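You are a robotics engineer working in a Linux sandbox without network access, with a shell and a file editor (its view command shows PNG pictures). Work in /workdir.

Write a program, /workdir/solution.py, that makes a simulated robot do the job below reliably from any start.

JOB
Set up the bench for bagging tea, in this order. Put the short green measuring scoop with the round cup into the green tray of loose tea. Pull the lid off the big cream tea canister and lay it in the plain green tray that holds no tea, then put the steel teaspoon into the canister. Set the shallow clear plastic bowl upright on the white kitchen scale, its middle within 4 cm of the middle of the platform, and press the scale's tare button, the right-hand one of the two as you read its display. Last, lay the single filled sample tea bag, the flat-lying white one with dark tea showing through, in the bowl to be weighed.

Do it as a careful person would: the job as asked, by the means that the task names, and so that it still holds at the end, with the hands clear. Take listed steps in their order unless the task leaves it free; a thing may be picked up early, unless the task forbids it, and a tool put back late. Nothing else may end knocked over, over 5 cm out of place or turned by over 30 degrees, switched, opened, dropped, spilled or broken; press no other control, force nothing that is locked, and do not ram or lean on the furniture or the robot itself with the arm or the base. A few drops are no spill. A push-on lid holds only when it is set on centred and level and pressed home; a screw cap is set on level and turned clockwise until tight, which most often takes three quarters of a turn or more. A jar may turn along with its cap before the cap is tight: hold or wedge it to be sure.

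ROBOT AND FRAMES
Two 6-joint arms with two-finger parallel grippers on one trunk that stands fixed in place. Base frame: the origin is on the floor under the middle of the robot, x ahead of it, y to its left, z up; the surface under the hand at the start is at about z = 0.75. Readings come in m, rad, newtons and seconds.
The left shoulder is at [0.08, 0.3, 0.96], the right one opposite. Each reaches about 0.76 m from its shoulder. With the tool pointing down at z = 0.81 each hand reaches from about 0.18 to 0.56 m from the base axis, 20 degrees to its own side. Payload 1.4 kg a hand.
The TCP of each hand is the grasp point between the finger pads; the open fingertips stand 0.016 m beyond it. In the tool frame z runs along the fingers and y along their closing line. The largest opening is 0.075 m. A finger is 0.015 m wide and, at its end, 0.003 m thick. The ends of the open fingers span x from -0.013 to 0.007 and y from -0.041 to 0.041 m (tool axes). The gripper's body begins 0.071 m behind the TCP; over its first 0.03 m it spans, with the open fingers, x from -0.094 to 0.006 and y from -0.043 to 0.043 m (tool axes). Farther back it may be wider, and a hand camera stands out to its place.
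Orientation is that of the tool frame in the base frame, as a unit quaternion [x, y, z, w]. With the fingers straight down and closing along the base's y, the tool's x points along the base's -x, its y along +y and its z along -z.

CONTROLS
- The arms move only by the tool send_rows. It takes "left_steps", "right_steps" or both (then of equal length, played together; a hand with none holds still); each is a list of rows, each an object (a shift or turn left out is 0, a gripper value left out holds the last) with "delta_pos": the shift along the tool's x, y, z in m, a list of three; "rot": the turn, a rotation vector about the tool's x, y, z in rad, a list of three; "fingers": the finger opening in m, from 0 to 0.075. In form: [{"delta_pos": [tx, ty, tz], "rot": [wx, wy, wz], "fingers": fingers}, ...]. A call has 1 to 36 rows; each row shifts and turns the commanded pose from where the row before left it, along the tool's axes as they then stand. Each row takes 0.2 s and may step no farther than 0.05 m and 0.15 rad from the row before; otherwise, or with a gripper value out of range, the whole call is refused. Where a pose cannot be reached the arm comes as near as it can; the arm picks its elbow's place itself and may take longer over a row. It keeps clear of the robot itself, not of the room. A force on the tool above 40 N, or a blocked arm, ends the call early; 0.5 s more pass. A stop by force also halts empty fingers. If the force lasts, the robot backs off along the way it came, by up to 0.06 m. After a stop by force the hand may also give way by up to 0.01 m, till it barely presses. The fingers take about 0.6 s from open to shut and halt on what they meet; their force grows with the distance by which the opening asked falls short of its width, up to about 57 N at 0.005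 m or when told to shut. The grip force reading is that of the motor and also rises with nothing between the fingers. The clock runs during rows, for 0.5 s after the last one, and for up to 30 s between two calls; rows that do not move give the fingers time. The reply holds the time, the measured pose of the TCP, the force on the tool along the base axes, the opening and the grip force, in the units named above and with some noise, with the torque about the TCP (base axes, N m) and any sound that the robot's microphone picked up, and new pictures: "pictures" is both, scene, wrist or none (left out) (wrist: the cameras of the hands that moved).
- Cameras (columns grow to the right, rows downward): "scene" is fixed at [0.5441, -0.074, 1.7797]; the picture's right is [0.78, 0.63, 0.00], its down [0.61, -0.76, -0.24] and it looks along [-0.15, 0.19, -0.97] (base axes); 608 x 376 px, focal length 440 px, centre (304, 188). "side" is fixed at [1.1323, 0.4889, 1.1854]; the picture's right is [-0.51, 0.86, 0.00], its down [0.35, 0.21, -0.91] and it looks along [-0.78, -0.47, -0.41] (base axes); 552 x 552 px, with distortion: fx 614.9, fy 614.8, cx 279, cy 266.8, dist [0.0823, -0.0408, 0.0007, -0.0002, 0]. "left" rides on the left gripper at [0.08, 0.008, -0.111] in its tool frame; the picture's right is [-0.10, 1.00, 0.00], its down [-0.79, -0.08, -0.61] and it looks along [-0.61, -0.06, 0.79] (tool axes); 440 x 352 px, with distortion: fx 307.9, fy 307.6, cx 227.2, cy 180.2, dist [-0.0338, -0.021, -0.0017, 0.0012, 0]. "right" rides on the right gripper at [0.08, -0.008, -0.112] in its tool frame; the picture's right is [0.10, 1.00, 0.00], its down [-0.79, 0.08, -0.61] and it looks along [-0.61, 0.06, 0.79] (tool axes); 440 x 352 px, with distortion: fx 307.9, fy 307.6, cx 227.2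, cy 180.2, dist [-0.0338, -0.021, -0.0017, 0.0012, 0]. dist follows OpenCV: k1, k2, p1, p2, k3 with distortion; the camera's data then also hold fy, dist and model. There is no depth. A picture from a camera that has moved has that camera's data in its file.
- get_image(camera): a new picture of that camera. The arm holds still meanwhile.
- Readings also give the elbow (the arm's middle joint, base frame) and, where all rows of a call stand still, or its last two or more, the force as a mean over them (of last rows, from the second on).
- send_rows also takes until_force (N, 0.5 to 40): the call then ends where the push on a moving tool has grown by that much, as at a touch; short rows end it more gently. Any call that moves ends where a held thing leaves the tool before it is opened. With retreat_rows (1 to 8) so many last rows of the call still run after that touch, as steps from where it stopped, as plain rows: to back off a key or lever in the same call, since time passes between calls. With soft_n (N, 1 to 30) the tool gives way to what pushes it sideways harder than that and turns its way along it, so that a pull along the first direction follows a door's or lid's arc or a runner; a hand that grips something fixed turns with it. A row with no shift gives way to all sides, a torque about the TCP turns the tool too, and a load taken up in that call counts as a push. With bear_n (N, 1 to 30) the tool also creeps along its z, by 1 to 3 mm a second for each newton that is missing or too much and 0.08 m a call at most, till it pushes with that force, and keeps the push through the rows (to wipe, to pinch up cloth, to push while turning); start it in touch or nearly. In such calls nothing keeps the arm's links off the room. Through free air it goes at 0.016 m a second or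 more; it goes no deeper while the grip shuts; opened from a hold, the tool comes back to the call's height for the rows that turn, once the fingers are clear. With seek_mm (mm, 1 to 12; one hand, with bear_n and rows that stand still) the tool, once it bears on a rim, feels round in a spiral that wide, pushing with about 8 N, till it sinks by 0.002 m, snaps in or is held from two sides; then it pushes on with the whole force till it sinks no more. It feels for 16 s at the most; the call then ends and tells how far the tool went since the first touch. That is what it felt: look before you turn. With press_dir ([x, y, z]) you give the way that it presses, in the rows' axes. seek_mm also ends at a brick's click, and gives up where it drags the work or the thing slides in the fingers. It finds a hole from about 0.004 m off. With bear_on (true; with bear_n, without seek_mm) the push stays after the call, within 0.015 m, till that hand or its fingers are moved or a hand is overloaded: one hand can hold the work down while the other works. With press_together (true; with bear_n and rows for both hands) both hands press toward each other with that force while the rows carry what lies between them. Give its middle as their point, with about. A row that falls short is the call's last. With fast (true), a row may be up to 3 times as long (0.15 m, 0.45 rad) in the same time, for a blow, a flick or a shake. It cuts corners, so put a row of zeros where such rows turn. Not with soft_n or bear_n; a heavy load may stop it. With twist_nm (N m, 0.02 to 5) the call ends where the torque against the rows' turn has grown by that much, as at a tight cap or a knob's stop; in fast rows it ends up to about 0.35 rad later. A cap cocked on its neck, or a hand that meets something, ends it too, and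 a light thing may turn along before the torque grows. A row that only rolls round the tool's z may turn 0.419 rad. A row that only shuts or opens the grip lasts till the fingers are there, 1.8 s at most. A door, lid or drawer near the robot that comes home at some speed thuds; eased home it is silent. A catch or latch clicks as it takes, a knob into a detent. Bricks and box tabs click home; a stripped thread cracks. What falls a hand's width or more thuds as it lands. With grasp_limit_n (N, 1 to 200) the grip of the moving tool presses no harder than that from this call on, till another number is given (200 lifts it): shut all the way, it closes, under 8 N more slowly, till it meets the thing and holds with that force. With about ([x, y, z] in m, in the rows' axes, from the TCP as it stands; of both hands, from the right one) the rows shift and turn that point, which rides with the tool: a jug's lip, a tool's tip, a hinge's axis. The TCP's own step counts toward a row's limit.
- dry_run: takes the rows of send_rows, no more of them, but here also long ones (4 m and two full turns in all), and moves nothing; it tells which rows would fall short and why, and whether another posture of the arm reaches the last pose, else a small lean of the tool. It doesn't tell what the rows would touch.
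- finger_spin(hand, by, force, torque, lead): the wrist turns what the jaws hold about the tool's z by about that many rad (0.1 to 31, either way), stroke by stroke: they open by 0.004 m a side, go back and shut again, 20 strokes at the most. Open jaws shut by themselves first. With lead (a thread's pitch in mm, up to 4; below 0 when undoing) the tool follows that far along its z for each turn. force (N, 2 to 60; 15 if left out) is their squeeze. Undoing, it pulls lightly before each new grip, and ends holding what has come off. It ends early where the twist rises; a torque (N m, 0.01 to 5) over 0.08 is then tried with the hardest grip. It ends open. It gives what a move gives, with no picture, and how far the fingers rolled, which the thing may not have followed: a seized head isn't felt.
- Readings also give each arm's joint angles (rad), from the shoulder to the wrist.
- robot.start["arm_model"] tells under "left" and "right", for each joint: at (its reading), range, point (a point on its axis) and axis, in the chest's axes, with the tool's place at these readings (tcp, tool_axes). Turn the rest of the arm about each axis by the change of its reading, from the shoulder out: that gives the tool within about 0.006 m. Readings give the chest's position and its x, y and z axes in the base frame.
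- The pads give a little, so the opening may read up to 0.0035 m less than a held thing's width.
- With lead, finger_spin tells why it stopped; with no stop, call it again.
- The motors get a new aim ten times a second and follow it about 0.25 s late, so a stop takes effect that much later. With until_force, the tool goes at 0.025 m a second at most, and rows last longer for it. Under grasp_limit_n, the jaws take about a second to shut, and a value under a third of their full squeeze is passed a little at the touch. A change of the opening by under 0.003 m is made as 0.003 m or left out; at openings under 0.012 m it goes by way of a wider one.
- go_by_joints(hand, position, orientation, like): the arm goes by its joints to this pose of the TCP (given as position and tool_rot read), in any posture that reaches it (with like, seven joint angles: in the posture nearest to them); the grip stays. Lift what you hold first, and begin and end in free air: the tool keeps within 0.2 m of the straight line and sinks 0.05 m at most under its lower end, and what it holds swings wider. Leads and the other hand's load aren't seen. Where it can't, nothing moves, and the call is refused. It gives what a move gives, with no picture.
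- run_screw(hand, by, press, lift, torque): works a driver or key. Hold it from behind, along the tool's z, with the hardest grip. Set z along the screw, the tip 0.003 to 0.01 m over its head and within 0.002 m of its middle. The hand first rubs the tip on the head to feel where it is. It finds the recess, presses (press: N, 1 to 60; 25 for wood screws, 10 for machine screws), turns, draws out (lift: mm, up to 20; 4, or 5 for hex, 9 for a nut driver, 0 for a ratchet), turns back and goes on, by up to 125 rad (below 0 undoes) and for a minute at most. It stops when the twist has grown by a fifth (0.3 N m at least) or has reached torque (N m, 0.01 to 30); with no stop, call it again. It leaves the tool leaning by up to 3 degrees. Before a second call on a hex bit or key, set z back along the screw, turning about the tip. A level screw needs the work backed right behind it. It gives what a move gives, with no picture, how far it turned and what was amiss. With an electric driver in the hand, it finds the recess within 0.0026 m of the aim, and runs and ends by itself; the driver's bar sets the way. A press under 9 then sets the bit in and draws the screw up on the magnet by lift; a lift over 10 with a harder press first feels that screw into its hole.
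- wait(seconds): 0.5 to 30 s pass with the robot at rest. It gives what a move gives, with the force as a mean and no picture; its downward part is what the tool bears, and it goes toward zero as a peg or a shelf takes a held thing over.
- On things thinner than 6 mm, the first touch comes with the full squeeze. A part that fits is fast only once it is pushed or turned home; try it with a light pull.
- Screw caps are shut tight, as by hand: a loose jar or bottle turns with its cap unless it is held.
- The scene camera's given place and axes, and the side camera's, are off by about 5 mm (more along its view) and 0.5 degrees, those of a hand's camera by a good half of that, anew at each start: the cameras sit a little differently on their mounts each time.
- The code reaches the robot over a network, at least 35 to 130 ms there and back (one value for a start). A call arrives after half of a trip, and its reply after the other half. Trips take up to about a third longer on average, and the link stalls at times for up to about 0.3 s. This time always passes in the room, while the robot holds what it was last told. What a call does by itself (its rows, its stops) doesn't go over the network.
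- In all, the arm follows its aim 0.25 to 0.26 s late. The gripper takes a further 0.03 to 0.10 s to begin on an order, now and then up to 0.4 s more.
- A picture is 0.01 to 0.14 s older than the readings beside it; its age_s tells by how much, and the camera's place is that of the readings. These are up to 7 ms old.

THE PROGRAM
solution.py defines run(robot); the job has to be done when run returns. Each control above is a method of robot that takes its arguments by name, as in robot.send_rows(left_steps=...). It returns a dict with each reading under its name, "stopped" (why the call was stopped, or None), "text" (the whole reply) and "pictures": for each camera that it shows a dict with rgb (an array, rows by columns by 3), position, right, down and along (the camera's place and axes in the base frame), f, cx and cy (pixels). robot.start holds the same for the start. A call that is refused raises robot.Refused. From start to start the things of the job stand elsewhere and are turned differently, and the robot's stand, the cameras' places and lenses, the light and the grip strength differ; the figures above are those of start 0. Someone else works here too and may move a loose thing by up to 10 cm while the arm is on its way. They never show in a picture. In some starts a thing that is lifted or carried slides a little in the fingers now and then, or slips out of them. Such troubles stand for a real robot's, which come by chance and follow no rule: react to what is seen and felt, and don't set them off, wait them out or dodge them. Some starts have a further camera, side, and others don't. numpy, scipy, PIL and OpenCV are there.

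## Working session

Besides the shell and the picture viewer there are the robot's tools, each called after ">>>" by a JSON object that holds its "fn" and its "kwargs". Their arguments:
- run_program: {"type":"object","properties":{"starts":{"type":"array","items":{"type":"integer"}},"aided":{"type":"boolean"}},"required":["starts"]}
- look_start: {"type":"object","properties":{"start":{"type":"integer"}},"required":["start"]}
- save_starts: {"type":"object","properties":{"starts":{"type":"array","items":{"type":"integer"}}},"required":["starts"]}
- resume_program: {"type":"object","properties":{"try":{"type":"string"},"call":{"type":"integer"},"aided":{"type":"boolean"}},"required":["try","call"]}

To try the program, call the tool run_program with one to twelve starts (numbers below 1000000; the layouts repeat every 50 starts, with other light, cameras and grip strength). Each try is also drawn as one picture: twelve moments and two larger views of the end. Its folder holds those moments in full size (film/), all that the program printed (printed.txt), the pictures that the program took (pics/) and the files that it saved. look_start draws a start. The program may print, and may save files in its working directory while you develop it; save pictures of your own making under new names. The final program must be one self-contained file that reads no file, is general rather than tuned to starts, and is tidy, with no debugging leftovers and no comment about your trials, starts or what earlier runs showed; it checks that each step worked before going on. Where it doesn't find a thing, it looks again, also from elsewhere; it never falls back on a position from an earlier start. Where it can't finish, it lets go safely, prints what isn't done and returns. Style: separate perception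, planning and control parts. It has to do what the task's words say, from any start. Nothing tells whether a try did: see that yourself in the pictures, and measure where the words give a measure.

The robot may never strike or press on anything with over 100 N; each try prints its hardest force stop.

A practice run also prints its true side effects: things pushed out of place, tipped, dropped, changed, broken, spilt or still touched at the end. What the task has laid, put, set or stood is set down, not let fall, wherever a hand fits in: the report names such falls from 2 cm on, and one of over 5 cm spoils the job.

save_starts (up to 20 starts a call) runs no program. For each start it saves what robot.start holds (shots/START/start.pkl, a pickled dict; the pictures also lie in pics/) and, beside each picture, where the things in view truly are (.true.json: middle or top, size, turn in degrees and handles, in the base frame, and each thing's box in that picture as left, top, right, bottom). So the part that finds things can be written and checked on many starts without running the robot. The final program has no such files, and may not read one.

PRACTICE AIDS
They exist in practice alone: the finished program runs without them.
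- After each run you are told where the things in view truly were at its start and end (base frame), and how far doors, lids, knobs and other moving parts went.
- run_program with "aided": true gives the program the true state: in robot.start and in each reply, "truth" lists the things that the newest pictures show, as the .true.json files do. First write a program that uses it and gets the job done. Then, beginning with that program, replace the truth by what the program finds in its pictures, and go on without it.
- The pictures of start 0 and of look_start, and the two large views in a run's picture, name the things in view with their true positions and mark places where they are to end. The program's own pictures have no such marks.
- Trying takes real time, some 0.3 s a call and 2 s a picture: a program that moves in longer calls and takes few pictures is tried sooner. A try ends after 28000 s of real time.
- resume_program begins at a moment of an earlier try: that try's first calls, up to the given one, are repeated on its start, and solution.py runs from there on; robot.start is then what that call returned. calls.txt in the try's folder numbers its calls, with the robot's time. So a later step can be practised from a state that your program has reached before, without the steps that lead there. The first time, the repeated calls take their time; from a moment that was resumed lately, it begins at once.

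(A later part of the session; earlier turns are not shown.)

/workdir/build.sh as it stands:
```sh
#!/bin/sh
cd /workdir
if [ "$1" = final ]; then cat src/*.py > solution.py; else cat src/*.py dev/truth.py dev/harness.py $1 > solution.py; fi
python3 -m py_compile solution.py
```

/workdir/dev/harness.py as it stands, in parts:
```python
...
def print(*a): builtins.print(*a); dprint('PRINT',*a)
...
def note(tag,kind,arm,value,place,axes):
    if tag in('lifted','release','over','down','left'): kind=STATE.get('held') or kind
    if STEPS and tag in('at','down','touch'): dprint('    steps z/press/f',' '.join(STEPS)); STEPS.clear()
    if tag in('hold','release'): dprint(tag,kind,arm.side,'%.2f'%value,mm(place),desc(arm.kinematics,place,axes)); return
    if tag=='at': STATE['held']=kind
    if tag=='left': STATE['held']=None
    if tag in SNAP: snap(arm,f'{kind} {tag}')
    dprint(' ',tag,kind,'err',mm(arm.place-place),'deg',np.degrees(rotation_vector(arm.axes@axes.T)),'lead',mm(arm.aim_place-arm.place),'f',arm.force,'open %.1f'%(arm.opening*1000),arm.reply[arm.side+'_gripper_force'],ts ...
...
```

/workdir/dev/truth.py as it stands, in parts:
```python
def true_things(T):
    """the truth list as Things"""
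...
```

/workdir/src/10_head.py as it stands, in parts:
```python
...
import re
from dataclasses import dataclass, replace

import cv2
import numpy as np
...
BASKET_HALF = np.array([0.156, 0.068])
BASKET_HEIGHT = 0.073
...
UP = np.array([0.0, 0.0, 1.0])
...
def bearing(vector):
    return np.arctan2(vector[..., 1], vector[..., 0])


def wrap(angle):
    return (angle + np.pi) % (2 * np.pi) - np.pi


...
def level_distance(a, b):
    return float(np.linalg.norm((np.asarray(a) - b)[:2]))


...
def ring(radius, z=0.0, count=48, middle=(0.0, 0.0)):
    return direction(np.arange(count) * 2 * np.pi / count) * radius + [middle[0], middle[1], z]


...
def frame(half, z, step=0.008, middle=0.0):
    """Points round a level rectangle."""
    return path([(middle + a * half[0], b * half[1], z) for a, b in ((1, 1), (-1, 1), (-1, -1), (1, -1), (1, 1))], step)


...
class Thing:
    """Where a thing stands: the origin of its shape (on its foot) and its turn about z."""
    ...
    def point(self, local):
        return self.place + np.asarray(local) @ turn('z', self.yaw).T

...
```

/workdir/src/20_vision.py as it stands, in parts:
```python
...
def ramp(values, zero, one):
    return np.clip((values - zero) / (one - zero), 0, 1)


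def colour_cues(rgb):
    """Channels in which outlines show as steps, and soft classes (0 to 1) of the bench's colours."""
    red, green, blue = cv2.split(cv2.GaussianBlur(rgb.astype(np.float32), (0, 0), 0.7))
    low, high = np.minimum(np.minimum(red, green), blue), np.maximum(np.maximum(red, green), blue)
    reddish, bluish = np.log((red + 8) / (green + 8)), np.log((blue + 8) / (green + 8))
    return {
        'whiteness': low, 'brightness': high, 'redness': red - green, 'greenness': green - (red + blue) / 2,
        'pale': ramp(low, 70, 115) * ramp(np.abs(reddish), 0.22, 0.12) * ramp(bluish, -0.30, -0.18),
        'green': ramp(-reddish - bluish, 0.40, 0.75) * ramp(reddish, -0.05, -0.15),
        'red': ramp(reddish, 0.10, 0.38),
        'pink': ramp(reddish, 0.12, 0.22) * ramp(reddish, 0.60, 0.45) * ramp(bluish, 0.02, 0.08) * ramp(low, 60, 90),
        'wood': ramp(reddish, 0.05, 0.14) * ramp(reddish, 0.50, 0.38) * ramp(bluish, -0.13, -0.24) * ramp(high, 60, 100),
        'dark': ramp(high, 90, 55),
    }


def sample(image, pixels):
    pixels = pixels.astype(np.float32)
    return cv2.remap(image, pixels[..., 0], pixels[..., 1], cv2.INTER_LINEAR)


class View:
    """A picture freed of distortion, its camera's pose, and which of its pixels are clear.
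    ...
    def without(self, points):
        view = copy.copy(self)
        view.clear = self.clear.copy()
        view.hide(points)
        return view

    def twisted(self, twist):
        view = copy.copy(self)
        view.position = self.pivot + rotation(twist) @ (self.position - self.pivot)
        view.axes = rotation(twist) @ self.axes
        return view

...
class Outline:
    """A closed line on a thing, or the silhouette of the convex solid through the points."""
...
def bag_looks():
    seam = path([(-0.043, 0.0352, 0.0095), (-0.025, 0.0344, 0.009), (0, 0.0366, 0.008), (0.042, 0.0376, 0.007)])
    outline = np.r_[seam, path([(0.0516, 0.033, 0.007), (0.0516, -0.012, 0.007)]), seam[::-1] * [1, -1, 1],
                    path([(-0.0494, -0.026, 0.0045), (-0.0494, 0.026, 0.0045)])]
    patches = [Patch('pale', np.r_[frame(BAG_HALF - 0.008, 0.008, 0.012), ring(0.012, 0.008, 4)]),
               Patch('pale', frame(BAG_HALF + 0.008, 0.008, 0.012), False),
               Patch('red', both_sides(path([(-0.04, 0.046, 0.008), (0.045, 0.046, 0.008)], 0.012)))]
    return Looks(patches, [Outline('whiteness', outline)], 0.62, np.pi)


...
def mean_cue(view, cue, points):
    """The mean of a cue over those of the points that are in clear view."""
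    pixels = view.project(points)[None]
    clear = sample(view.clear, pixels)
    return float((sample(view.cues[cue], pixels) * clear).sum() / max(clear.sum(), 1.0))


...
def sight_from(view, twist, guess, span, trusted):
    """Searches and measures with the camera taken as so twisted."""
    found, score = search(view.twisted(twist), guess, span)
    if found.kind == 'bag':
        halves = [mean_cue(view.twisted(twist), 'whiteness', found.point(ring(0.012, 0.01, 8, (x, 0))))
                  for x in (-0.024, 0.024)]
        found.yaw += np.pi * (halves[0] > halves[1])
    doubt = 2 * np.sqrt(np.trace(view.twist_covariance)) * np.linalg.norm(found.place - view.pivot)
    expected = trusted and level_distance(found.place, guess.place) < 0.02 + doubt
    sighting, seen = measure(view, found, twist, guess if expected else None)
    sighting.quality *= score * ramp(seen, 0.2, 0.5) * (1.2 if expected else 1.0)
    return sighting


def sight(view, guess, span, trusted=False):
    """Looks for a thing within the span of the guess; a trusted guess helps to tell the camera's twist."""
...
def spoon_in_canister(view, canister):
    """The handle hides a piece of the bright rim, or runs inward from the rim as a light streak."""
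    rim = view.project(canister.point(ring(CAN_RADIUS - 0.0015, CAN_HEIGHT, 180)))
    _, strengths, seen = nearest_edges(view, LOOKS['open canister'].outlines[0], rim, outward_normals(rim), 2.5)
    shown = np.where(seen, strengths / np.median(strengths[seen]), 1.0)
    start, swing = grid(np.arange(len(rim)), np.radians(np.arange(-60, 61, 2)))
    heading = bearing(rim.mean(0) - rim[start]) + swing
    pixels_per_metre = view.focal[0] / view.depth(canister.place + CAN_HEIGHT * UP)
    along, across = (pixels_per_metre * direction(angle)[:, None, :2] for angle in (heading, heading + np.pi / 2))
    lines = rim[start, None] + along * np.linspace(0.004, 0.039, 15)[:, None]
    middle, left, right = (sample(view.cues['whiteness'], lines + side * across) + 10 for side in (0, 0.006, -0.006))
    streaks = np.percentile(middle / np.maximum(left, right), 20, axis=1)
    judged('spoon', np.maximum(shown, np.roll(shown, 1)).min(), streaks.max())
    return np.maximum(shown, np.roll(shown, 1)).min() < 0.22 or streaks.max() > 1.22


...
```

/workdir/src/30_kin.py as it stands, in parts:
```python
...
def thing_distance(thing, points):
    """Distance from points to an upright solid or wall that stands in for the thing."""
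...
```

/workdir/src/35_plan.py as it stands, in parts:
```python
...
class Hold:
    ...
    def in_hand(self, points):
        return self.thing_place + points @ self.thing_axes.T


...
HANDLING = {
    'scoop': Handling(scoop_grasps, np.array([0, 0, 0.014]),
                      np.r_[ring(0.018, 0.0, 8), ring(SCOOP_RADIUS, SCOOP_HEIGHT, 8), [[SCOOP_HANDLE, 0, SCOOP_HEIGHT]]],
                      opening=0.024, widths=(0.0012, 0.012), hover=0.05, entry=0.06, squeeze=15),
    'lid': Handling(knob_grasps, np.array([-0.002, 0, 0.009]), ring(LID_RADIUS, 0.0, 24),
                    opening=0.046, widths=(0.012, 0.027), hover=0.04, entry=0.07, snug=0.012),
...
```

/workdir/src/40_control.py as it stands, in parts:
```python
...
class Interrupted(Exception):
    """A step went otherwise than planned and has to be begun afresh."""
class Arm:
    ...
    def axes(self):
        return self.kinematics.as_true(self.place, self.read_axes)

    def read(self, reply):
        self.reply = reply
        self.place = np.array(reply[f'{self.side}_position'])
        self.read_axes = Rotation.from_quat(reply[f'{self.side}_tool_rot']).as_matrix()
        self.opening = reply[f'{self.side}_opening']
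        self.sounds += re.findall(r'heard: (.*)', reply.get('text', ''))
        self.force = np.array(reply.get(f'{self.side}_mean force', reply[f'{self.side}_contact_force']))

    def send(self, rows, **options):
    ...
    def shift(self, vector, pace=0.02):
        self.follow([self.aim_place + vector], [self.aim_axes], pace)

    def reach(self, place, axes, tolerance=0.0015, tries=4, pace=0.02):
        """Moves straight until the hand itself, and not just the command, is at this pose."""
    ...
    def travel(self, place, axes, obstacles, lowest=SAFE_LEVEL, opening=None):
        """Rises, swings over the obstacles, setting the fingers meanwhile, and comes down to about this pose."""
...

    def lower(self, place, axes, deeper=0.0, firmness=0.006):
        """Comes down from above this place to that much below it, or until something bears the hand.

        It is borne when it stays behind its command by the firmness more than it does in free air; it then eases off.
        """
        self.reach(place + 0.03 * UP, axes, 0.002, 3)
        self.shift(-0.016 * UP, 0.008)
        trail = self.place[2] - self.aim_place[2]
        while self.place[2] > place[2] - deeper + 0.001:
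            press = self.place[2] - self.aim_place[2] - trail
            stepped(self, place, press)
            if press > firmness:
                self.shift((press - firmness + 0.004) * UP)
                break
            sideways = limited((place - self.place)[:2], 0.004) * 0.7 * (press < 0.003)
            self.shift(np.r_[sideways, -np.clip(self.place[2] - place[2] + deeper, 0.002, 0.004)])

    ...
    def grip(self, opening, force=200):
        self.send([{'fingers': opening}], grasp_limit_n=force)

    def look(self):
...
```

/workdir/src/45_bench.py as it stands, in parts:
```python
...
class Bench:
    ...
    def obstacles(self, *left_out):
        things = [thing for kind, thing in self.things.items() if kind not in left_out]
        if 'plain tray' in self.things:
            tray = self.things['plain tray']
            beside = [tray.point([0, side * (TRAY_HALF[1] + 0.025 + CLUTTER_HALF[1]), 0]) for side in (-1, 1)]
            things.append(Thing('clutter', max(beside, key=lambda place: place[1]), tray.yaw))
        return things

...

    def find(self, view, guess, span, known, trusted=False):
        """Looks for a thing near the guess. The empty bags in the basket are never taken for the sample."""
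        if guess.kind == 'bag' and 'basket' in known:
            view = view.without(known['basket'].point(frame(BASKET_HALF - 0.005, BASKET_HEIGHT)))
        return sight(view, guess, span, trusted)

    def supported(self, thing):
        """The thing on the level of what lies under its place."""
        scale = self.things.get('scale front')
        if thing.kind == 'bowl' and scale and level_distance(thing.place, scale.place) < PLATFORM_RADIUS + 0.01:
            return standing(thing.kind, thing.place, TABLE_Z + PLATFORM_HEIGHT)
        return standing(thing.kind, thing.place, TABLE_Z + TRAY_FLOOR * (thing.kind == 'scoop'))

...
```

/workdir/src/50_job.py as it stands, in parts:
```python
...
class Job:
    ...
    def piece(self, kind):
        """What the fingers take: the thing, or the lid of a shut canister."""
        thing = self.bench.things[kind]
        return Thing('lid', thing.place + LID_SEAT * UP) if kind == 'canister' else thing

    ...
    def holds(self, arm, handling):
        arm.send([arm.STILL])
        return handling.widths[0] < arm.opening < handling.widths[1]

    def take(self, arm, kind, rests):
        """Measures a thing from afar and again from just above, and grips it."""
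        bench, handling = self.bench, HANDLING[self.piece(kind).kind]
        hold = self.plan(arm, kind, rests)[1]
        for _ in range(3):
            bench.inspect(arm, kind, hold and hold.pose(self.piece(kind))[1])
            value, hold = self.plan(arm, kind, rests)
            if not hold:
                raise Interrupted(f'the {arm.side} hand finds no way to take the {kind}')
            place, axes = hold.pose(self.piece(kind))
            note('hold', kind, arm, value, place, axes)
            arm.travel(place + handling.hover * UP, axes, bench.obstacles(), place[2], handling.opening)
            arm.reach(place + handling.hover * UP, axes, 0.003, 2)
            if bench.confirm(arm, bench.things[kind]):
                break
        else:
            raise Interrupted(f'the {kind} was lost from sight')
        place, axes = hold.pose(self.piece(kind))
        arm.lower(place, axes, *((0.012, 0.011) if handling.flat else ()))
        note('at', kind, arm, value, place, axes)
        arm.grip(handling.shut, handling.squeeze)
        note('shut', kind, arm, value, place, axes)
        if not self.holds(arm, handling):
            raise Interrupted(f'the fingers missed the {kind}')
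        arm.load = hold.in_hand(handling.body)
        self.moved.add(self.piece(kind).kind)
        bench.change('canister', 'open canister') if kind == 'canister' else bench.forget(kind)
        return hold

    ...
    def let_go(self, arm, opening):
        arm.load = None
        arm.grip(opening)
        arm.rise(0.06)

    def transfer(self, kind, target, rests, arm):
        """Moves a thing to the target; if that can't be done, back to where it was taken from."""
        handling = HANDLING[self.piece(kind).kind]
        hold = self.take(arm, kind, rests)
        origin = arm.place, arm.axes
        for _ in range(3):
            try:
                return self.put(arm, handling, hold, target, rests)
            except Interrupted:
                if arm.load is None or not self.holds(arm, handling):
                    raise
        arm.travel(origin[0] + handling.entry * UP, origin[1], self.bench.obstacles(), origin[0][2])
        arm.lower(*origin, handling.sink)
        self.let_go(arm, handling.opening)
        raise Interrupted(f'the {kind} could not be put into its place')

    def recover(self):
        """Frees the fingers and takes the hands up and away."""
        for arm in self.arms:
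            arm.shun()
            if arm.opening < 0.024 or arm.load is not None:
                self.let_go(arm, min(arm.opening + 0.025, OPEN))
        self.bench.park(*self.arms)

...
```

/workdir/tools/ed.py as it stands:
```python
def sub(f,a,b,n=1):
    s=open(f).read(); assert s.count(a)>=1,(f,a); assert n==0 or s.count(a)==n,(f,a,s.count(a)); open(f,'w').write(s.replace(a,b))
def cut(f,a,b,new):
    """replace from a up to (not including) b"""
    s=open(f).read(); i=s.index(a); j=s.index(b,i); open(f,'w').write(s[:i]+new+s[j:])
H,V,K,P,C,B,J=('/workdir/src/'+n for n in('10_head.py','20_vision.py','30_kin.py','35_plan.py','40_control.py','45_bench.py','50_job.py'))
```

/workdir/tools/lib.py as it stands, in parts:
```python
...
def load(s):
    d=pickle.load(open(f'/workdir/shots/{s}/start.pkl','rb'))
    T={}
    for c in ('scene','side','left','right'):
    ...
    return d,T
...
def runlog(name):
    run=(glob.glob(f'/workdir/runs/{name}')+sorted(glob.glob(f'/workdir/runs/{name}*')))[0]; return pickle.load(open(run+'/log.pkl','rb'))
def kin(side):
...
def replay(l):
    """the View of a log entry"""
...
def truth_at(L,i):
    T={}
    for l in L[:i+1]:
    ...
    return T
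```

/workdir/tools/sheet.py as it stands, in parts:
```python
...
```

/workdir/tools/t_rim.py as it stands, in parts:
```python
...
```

>>> {"fn": "resume_program", "kwargs": {"try": "016_start24", "call": 213, "aided": true}}

```text
start 24: the program ran to its end; ended at 271 s after 12 calls; force stops 0; side effects: sample bag is still touched; picture: runs/017_start24/film.png
truly, at the start (base frame, m): measuring scoop middle [0.635, 0.228, 0.767], turned -123.0 degrees; tea tray middle [0.652, 0.07, 0.78], turned -88.0 degrees; stock canister middle [0.42, 0.22, 0.8], turned -90.0 degrees; spare tray top [0.641, 0.236, 0.754], turned -87.0 degrees; teaspoon middle [0.382, -0.126, 0.757], turned -87.0 degrees; weighing bowl middle [0.42, 0.05, 0.769], turned -90.0 degrees; scale platform top [0.579, -0.114, 0.782], turned -90.0 degrees; tare button middle [0.489, -0.101, 0.772], slid to -0.0 (shut 0.0, open 0.002); sample tea bag middle [0.39, -0.25, 0.757], turned -90.0 degrees; lid middle [0.42, 0.22, 0.858], turned -90.0 degrees; empty tea bag middle [0.517, -0.258, 0.754]; empty tea bag middle [0.527, -0.256, 0.758]; filled tea bag middle [0.553, 0.373, 0.825], turned -89.0 degrees; empty tea bag middle [0.526, -0.252, 0.756]; empty tea bag middle [0.537, -0.266, 0.757]; filled tea bag middle [0.573, 0.374, 0.825], turned -90.0 degrees
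truly, at the end (base frame, m): measuring scoop middle [0.584, 0.064, 0.782], turned -164.0 degrees; tea tray middle [0.652, 0.07, 0.78], turned -89.0 degrees; stock canister middle [0.419, 0.22, 0.8], turned -90.0 degrees; spare tray top [0.641, 0.235, 0.754], turned -87.0 degrees; teaspoon middle [0.432, 0.224, 0.81], turned -131.0 degrees; weighing bowl middle [0.593, -0.102, 0.801], turned -105.0 degrees; scale platform top [0.579, -0.114, 0.782], turned -90.0 degrees; tare button middle [0.489, -0.101, 0.772], slid to -0.0 (shut 0.0, open 0.002); sample tea bag middle [0.362, -0.249, 0.793]; empty tea bag middle [0.517, -0.258, 0.754]; empty tea bag middle [0.526, -0.252, 0.756]; empty tea bag middle [0.527, -0.256, 0.758]; empty tea bag middle [0.537, -0.266, 0.757]; power button middle [0.495, -0.081, 0.772], slid to -0.0 (shut 0.0, open 0.002); batik curtain middle [0.323, -0.279, 0.546], its own corners [[0.295, 0.769, 0.293], [0.316, -1.123, 0.444], [0.328, -1.209, 0.403], [0.372, 0.733, 0.249]], 10% lying open; pink basket middle [0.597, -0.262, 0.786], turned -91.0 degrees
truly, parts that move: tare button slides from 0 (shut) to 2 (open) mm: -0 at the start, -0 to 1.3 on the way, -0 at the end; power button slides from 0 (shut) to 2 (open) mm: -0 at the start, -0 to -0 on the way, -0 at the end
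0.075 None open 75.0 0.2 [-6.9, -1.0, 15.4] ([0.39, -0.25, 0.757], [0.746, 0.768])
0.068 stopped in row 1 (right hand): the held thing left the tool; the commanded pose is now the measured one open 68.8 0.2 [0.1, -0.9, 0.1] ([0.392, -0.251, 0.756], None)
0.062 None open 62.0 0.0 [-0.7, 0.6, 0.7] ([0.392, -0.25, 0.757], None)
0.056 None open 56.1 0.1 [0.3, -0.5, 0.8] ([0.392, -0.25, 0.757], None)
0.05 None open 50.2 0.2 [-0.3, -0.8, 1.0] ([0.391, -0.25, 0.763], None)
0.044 None open 43.7 0.1 [-0.4, -0.4, 0.6] ([0.39, -0.25, 0.768], None)
0.038 None open 37.8 0.2 [-0.1, 0.3, 0.9] ([0.389, -0.25, 0.77], None)
0.038 None open 37.8 0.2 [0.3, 0.0, -0.4] ([0.389, -0.25, 0.77], None)
up None open 37.8 0.6 [2.7, -0.2, -2.8] ([0.384, -0.251, 0.773], None)
up None open 37.8 0.1 [4.9, 0.4, -4.0] ([0.376, -0.25, 0.78], None)
up None open 37.8 0.7 [3.3, 0.4, -0.6] ([0.369, -0.249, 0.787], None)
up None open 37.8 0.3 [4.8, 0.2, -2.4] ([0.362, -0.249, 0.793], None)
```

View /workdir/runs/017_start24/mine.png

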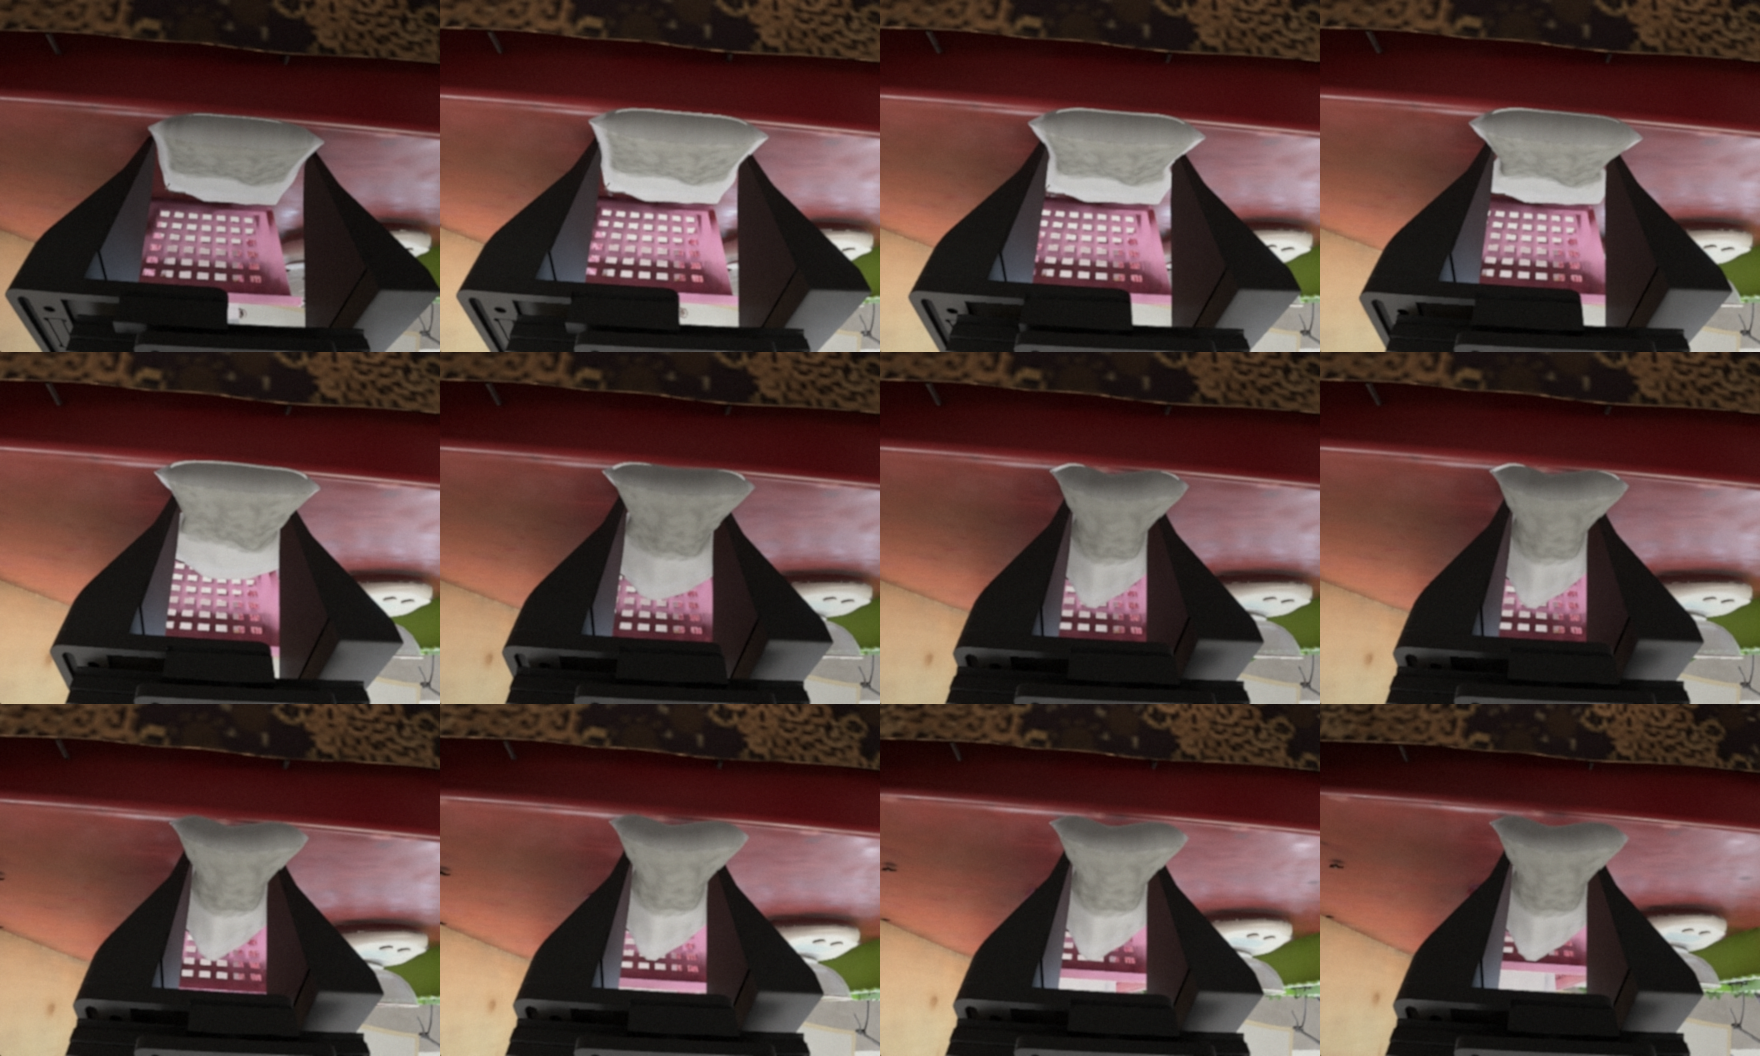

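```bash
cd /workdir && cat > tools/t_bag.py <<'E'
from lib import *
R=[]
for run in sorted(glob.glob('/workdir/runs/01[0456]_*')):
    L=pickle.load(open(run+'/log.pkl','rb'))
    for i,l in enumerate(L):
        for x in l.get('sights',[]):
            if x[0]=='bag' and x[8]>0.4 and x[3]>0.02:
                v=replay(l)
                if l['cam']!='scene': v=v.twisted(x[7])
                b=Thing('bag',x[5],x[6]); T=truth_at(L,i+1); true=level_distance(T['sample tea bag']['centre'],b.place)<0.04 and not(run.endswith('24') and i>35)
                h=[mean_cue(v,'whiteness',b.point(ring(0.012,0.01,8,(xx,0)))) for xx in(-0.02,0.034)]
                R.append((true,l['cam']=='scene',x[8],h[0]/max(h[1],1)))
R=np.array(R)
for t in(1,0):
  for s in(1,0):
    r=R[(R[:,0]==t)&(R[:,1]==s)]; print('true' if t else 'false','scene' if s else 'wrist',len(r),'q',np.sort(r[:,2])[[0,1,2,-2,-1]],'ratio',np.sort(r[:,3])[[0,1,-3,-2,-1]])
print(R[R[:,0]==0][:,2:].T)
E
python3 tools/t_bag.py; for f in runs/01[456]*/out.txt; do grep -c "left the tool; the commanded pose is now the measured one$" $f; done | sort | uniq -c
```

```text
     13 0
     17 1Traceback (most recent call last):
  File "/workdir/tools/t_bag.py", line 7, in <module>
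    if x[0]=='bag' and x[8]>0.4 and x[3]>0.02:
                                    ^^^^^^^^^
TypeError: '>' not supported between instances of 'tuple' and 'float'
```

```bash
cd /workdir && sed -i 's/x\[3\]>0.02/np.max(x[3])>0.02/' tools/t_bag.py && python3 tools/t_bag.py; grep -h -E "(see|conf)#" runs/01[456]*/out.txt | grep -v FAIL | sed -E 's/.*(see|conf)#[0-9]+ ([Slr]) ([a-z ]+) q([0-9.]+).*/\1 \2 \3:\4/; s/ [lr] / W /' | python3 -c "
import sys,collections,numpy as np
D=collections.defaultdict(list)
for l in sys.stdin:
    k,v=l.strip().split(':'); D[k].append(float(v))
for k in sorted(D): print(k,len(D[k]),np.sort(D[k])[:5],np.median(D[k]))"
```

```text
true scene 42 q [0.451 0.803 0.869 1.    1.   ] ratio [0.73  0.739 0.835 0.895 5.184]
true wrist 32 q [1.082 1.159 1.193 1.2   1.2  ] ratio [0.717 0.723 0.76  0.761 0.771]
false scene 6 q [0.664 0.672 0.672 0.681 0.854] ratio [0.91  0.957 0.996 0.997 0.997]
false wrist 8 q [0.402 0.476 0.476 0.644 0.762] ratio [0.292 0.55  0.892 0.969 0.977]
[[0.681 0.762 0.854 0.402 0.664 0.644 0.672 0.531 0.672 0.476 0.476 0.672 0.493 0.639]
 [0.986 0.855 0.91  0.55  0.957 0.977 0.996 0.752 0.997 0.292 0.798 0.997 0.969 0.892]]
conf W bag 26 [0.92 0.94 0.95 0.95 0.95] 0.97
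conf W bowl 26 [0.83 0.85 0.88 0.9  0.98] 1.0
conf W canister 30 [0.65 0.75 0.76 0.78 0.78] 0.865
conf W scale front 52 [0.89 0.91 0.92 0.92 0.93] 0.97
conf W scoop 30 [0.74 0.77 0.83 0.84 0.86] 0.91
conf W spoon 38 [0.7  0.76 0.76 0.77 0.77] 0.88
see S bag 34 [0.66 0.67 0.67 0.67 0.87] 1.0
see S basket 31 [0.51 0.56 0.57 0.58 0.62] 0.91
see S bowl 56 [0.84 0.85 0.85 0.86 0.86] 1.0
see S canister 30 [0.77 0.77 0.77 0.77 0.77] 0.9
see S open canister 31 [0.88 0.89 0.9  0.94 0.94] 0.96
see S plain tray 36 [0.55 0.56 0.84 0.84 0.85] 0.9
see S scale 30 [0.79 0.81 0.82 0.82 0.82] 0.865
see S scale front 2 [0.73 0.74] 0.735
see S scoop 30 [0.73 0.74 0.74 0.77 0.77] 0.82
see S spoon 38 [0.79 0.82 0.83 0.84 0.85] 0.945
see S tea tray 34 [0.68 0.8  0.86 0.86 0.86] 0.9
see W bag 28 [0.64 0.64 1.08 1.19 1.19] 1.2
see W bowl 108 [0.8  0.95 1.01 1.03 1.03] 1.07
see W canister 30 [0.91 0.93 0.93 0.95 0.96] 1.0
see W open canister 109 [0.76 0.78 0.8  0.82 0.94] 1.14
see W scale 26 [1.04 1.04 1.04 1.05 1.05] 1.08
see W scale front 26 [1.   1.02 1.02 1.03 1.03] 1.11
see W scoop 32 [0.65 0.7  0.71 0.71 0.74] 0.91
see W spoon 38 [0.8  0.85 0.85 0.95 0.96] 1.09
see W tea tray 60 [0.72 0.74 0.85 0.86 0.87] 0.93
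```

```bash
cd /workdir && python3 - <<'E'
exec(open('/workdir/tools/ed.py').read())
sub(V,'''    if found.kind == 'bag':
        halves = [mean_cue(view.twisted(twist), 'whiteness', found.point(ring(0.012, 0.01, 8, (x, 0))))
                  for x in (-0.024, 0.024)]
        found.yaw += np.pi * (halves[0] > halves[1])
''','''    if found.kind == 'bag':     # its tea shows through at one end
        ends = [1 + mean_cue(view.twisted(twist), 'whiteness', found.point(ring(0.012, 0.01, 8, (x, 0)))) for x in (-0.03, 0.03)]
        found.yaw += np.pi * (ends[0] > ends[1])
        score *= ramp(min(ends) / max(ends), 0.96, 0.88)
''')
sub(V,"[Outline('whiteness', outline)], 0.62, np.pi)","[Outline('whiteness', outline)], 0.70, np.pi)")
sub(V,"np.radians(np.arange(-60, 61, 2)))\n    heading = bearing(rim","np.radians(np.arange(-40, 41, 2)))\n    heading = bearing(rim")
sub(V,"np.linspace(0.004, 0.039, 15)","np.linspace(0.006, 0.04, 15)")
cut(B,"    def find(self","    def supported",'''    def find(self, view, guess, span, known, trusted=False):
        """Looks for a thing near the guess. The empty bags in the basket are never taken for the sample."""
        basket = known.get('basket') if guess.kind == 'bag' else None
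        if basket:
            view = view.without(basket.point(frame(BASKET_HALF - 0.005, BASKET_HEIGHT)))
        sighting = sight(view, guess, span, trusted)
        return None if sighting and basket and thing_distance(basket, sighting.thing.place) < 0 else sighting

''')
cut(C,"    def lower(self","        self.reach(place + 0.03",'''    def lower(self, place, axes, deeper=0.0, firmness=0.006, lasting=0.002):
        """Comes down from above this place to that much below it, or until something bears the hand.

        It is borne when it stays behind its command by the firmness more than in free air; that is then eased to lasting.
        """
''')
sub(C,"self.shift((press - firmness + 0.004) * UP)","self.shift((press - lasting) * UP)")
sub(C,'''        self.send([{'fingers': opening}], grasp_limit_n=force)
''','''        """Sets the fingers. A soft thing that gives way between them can stop the call, which is then given again."""
        try:
            self.send([{'fingers': opening}], grasp_limit_n=force)
        except Interrupted:
            self.send([{'fingers': opening}], grasp_limit_n=force)
''')
sub(J,'''        arm.lower(place, axes, *((0.012, 0.011) if handling.flat else ()))
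        note('at', kind, arm, value, place, axes)
        arm.grip(handling.shut, handling.squeeze)
''','''        if handling.flat:     # tilted fingers leave the table as they shut, so the hand has to follow them down
            arm.lower(place, axes, 0.012, 0.011, 0.002 + 0.7 * handling.opening * abs(axes[2, 1]))
        else:
            arm.lower(place, axes)
        note('at', kind, arm, value, place, axes)
        arm.load = hold.in_hand(handling.body)
        arm.grip(handling.shut, handling.squeeze)
''')
sub(J,'''            raise Interrupted(f'the fingers missed the {kind}')
        arm.load = hold.in_hand(handling.body)
''','''            raise Interrupted(f'the fingers missed the {kind}')
''')
cut(J,"    def transfer(self","    def recover",'''    def put_back(self, arm, handling, place, axes):
        arm.travel(place + handling.entry * UP, axes, self.bench.obstacles(), place[2])
        arm.lower(place, axes, handling.sink)
        self.let_go(arm, handling.opening)
        raise Interrupted('the hand has put back what it took')

    def transfer(self, kind, target, rests, arm):
        """Moves a thing to the target; if that can't be done, back to where it was taken from."""
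        handling = HANDLING[self.piece(kind).kind]
        hold = self.take(arm, kind, rests)
        put = partial(self.put, arm, handling, hold, target, rests)
        put_back = partial(self.put_back, arm, handling, arm.place, arm.axes)
        for move in [put] * 4 + [put_back] * 3:
            try:
                return move()
            except Interrupted:
                if arm.load is None or not self.holds(arm, handling):
                    raise
        raise Interrupted(f'the {kind} could not be put down')

''')
sub(H,"from dataclasses import dataclass, replace\n","from dataclasses import dataclass, replace\nfrom functools import partial\n")
E
./build.sh; python3 tools/t_rim.py; cat > tools/t_bag2.py <<'E'
from lib import *
Q=[]
for s in range(40):
    d,T=load(s); W=true_things(T); v=View(d['pictures']['scene'])
    r=sight_from(v,np.zeros(3),W['bag'],0.05,False); Q.append((r.quality,np.degrees(abs(wrap(r.thing.yaw-W['bag'].yaw)))))
print(np.sort(np.array(Q),0)[[0,1,2,3,4,5,6,7,8,20,-2,-1]].T)
E
python3 tools/t_bag2.py
```

```text
empty 39 1.10/0.61 15.14#15l 0; 1.13/0.48 14.11#19r 0; 1.14/0.43 15.11#20r 0; 1.14/0.56 14.12#15l 0; 1.16/0.45 10.3#19l 0;
in 65 1.00/0.15 15.16#20l 1; 1.00/0.31 15.11#67r 0; 1.00/0.44 15.11#55r 0; 1.01/0.14 14.1#28r 1; 1.02/0.70 14.13#28r 0; 1.03/0.40 15.11#31r 0; 1.03/0.49 15.11#28r 0; 1.04/0.43 14.5#20r 0; 1.11/0.37 15.11#43r 0; 1.13/0.28 15.11#30l 0; 1.15/0.01 10.7#25l 1; 1.15/0.19 15.11#27l 1; 1.19/0.42 15.11#42l 0; 1.20/0.56 15.14#24l 0; 1.24/0.35 15.11#54l 1; 1.25/0.38 15.11#66l 1; 1.36/0.53 15.18#59l 1; 1.39/0.20 15.13#59l 1;
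[[  0.      0.229   0.237   0.251   0.511   0.517   0.529   0.555   0.613   0.991   1.      1.   ]
 [  0.004   0.009   0.046   0.047   0.063   0.064   0.066   0.079   0.098   0.323 178.219 178.763]]
```

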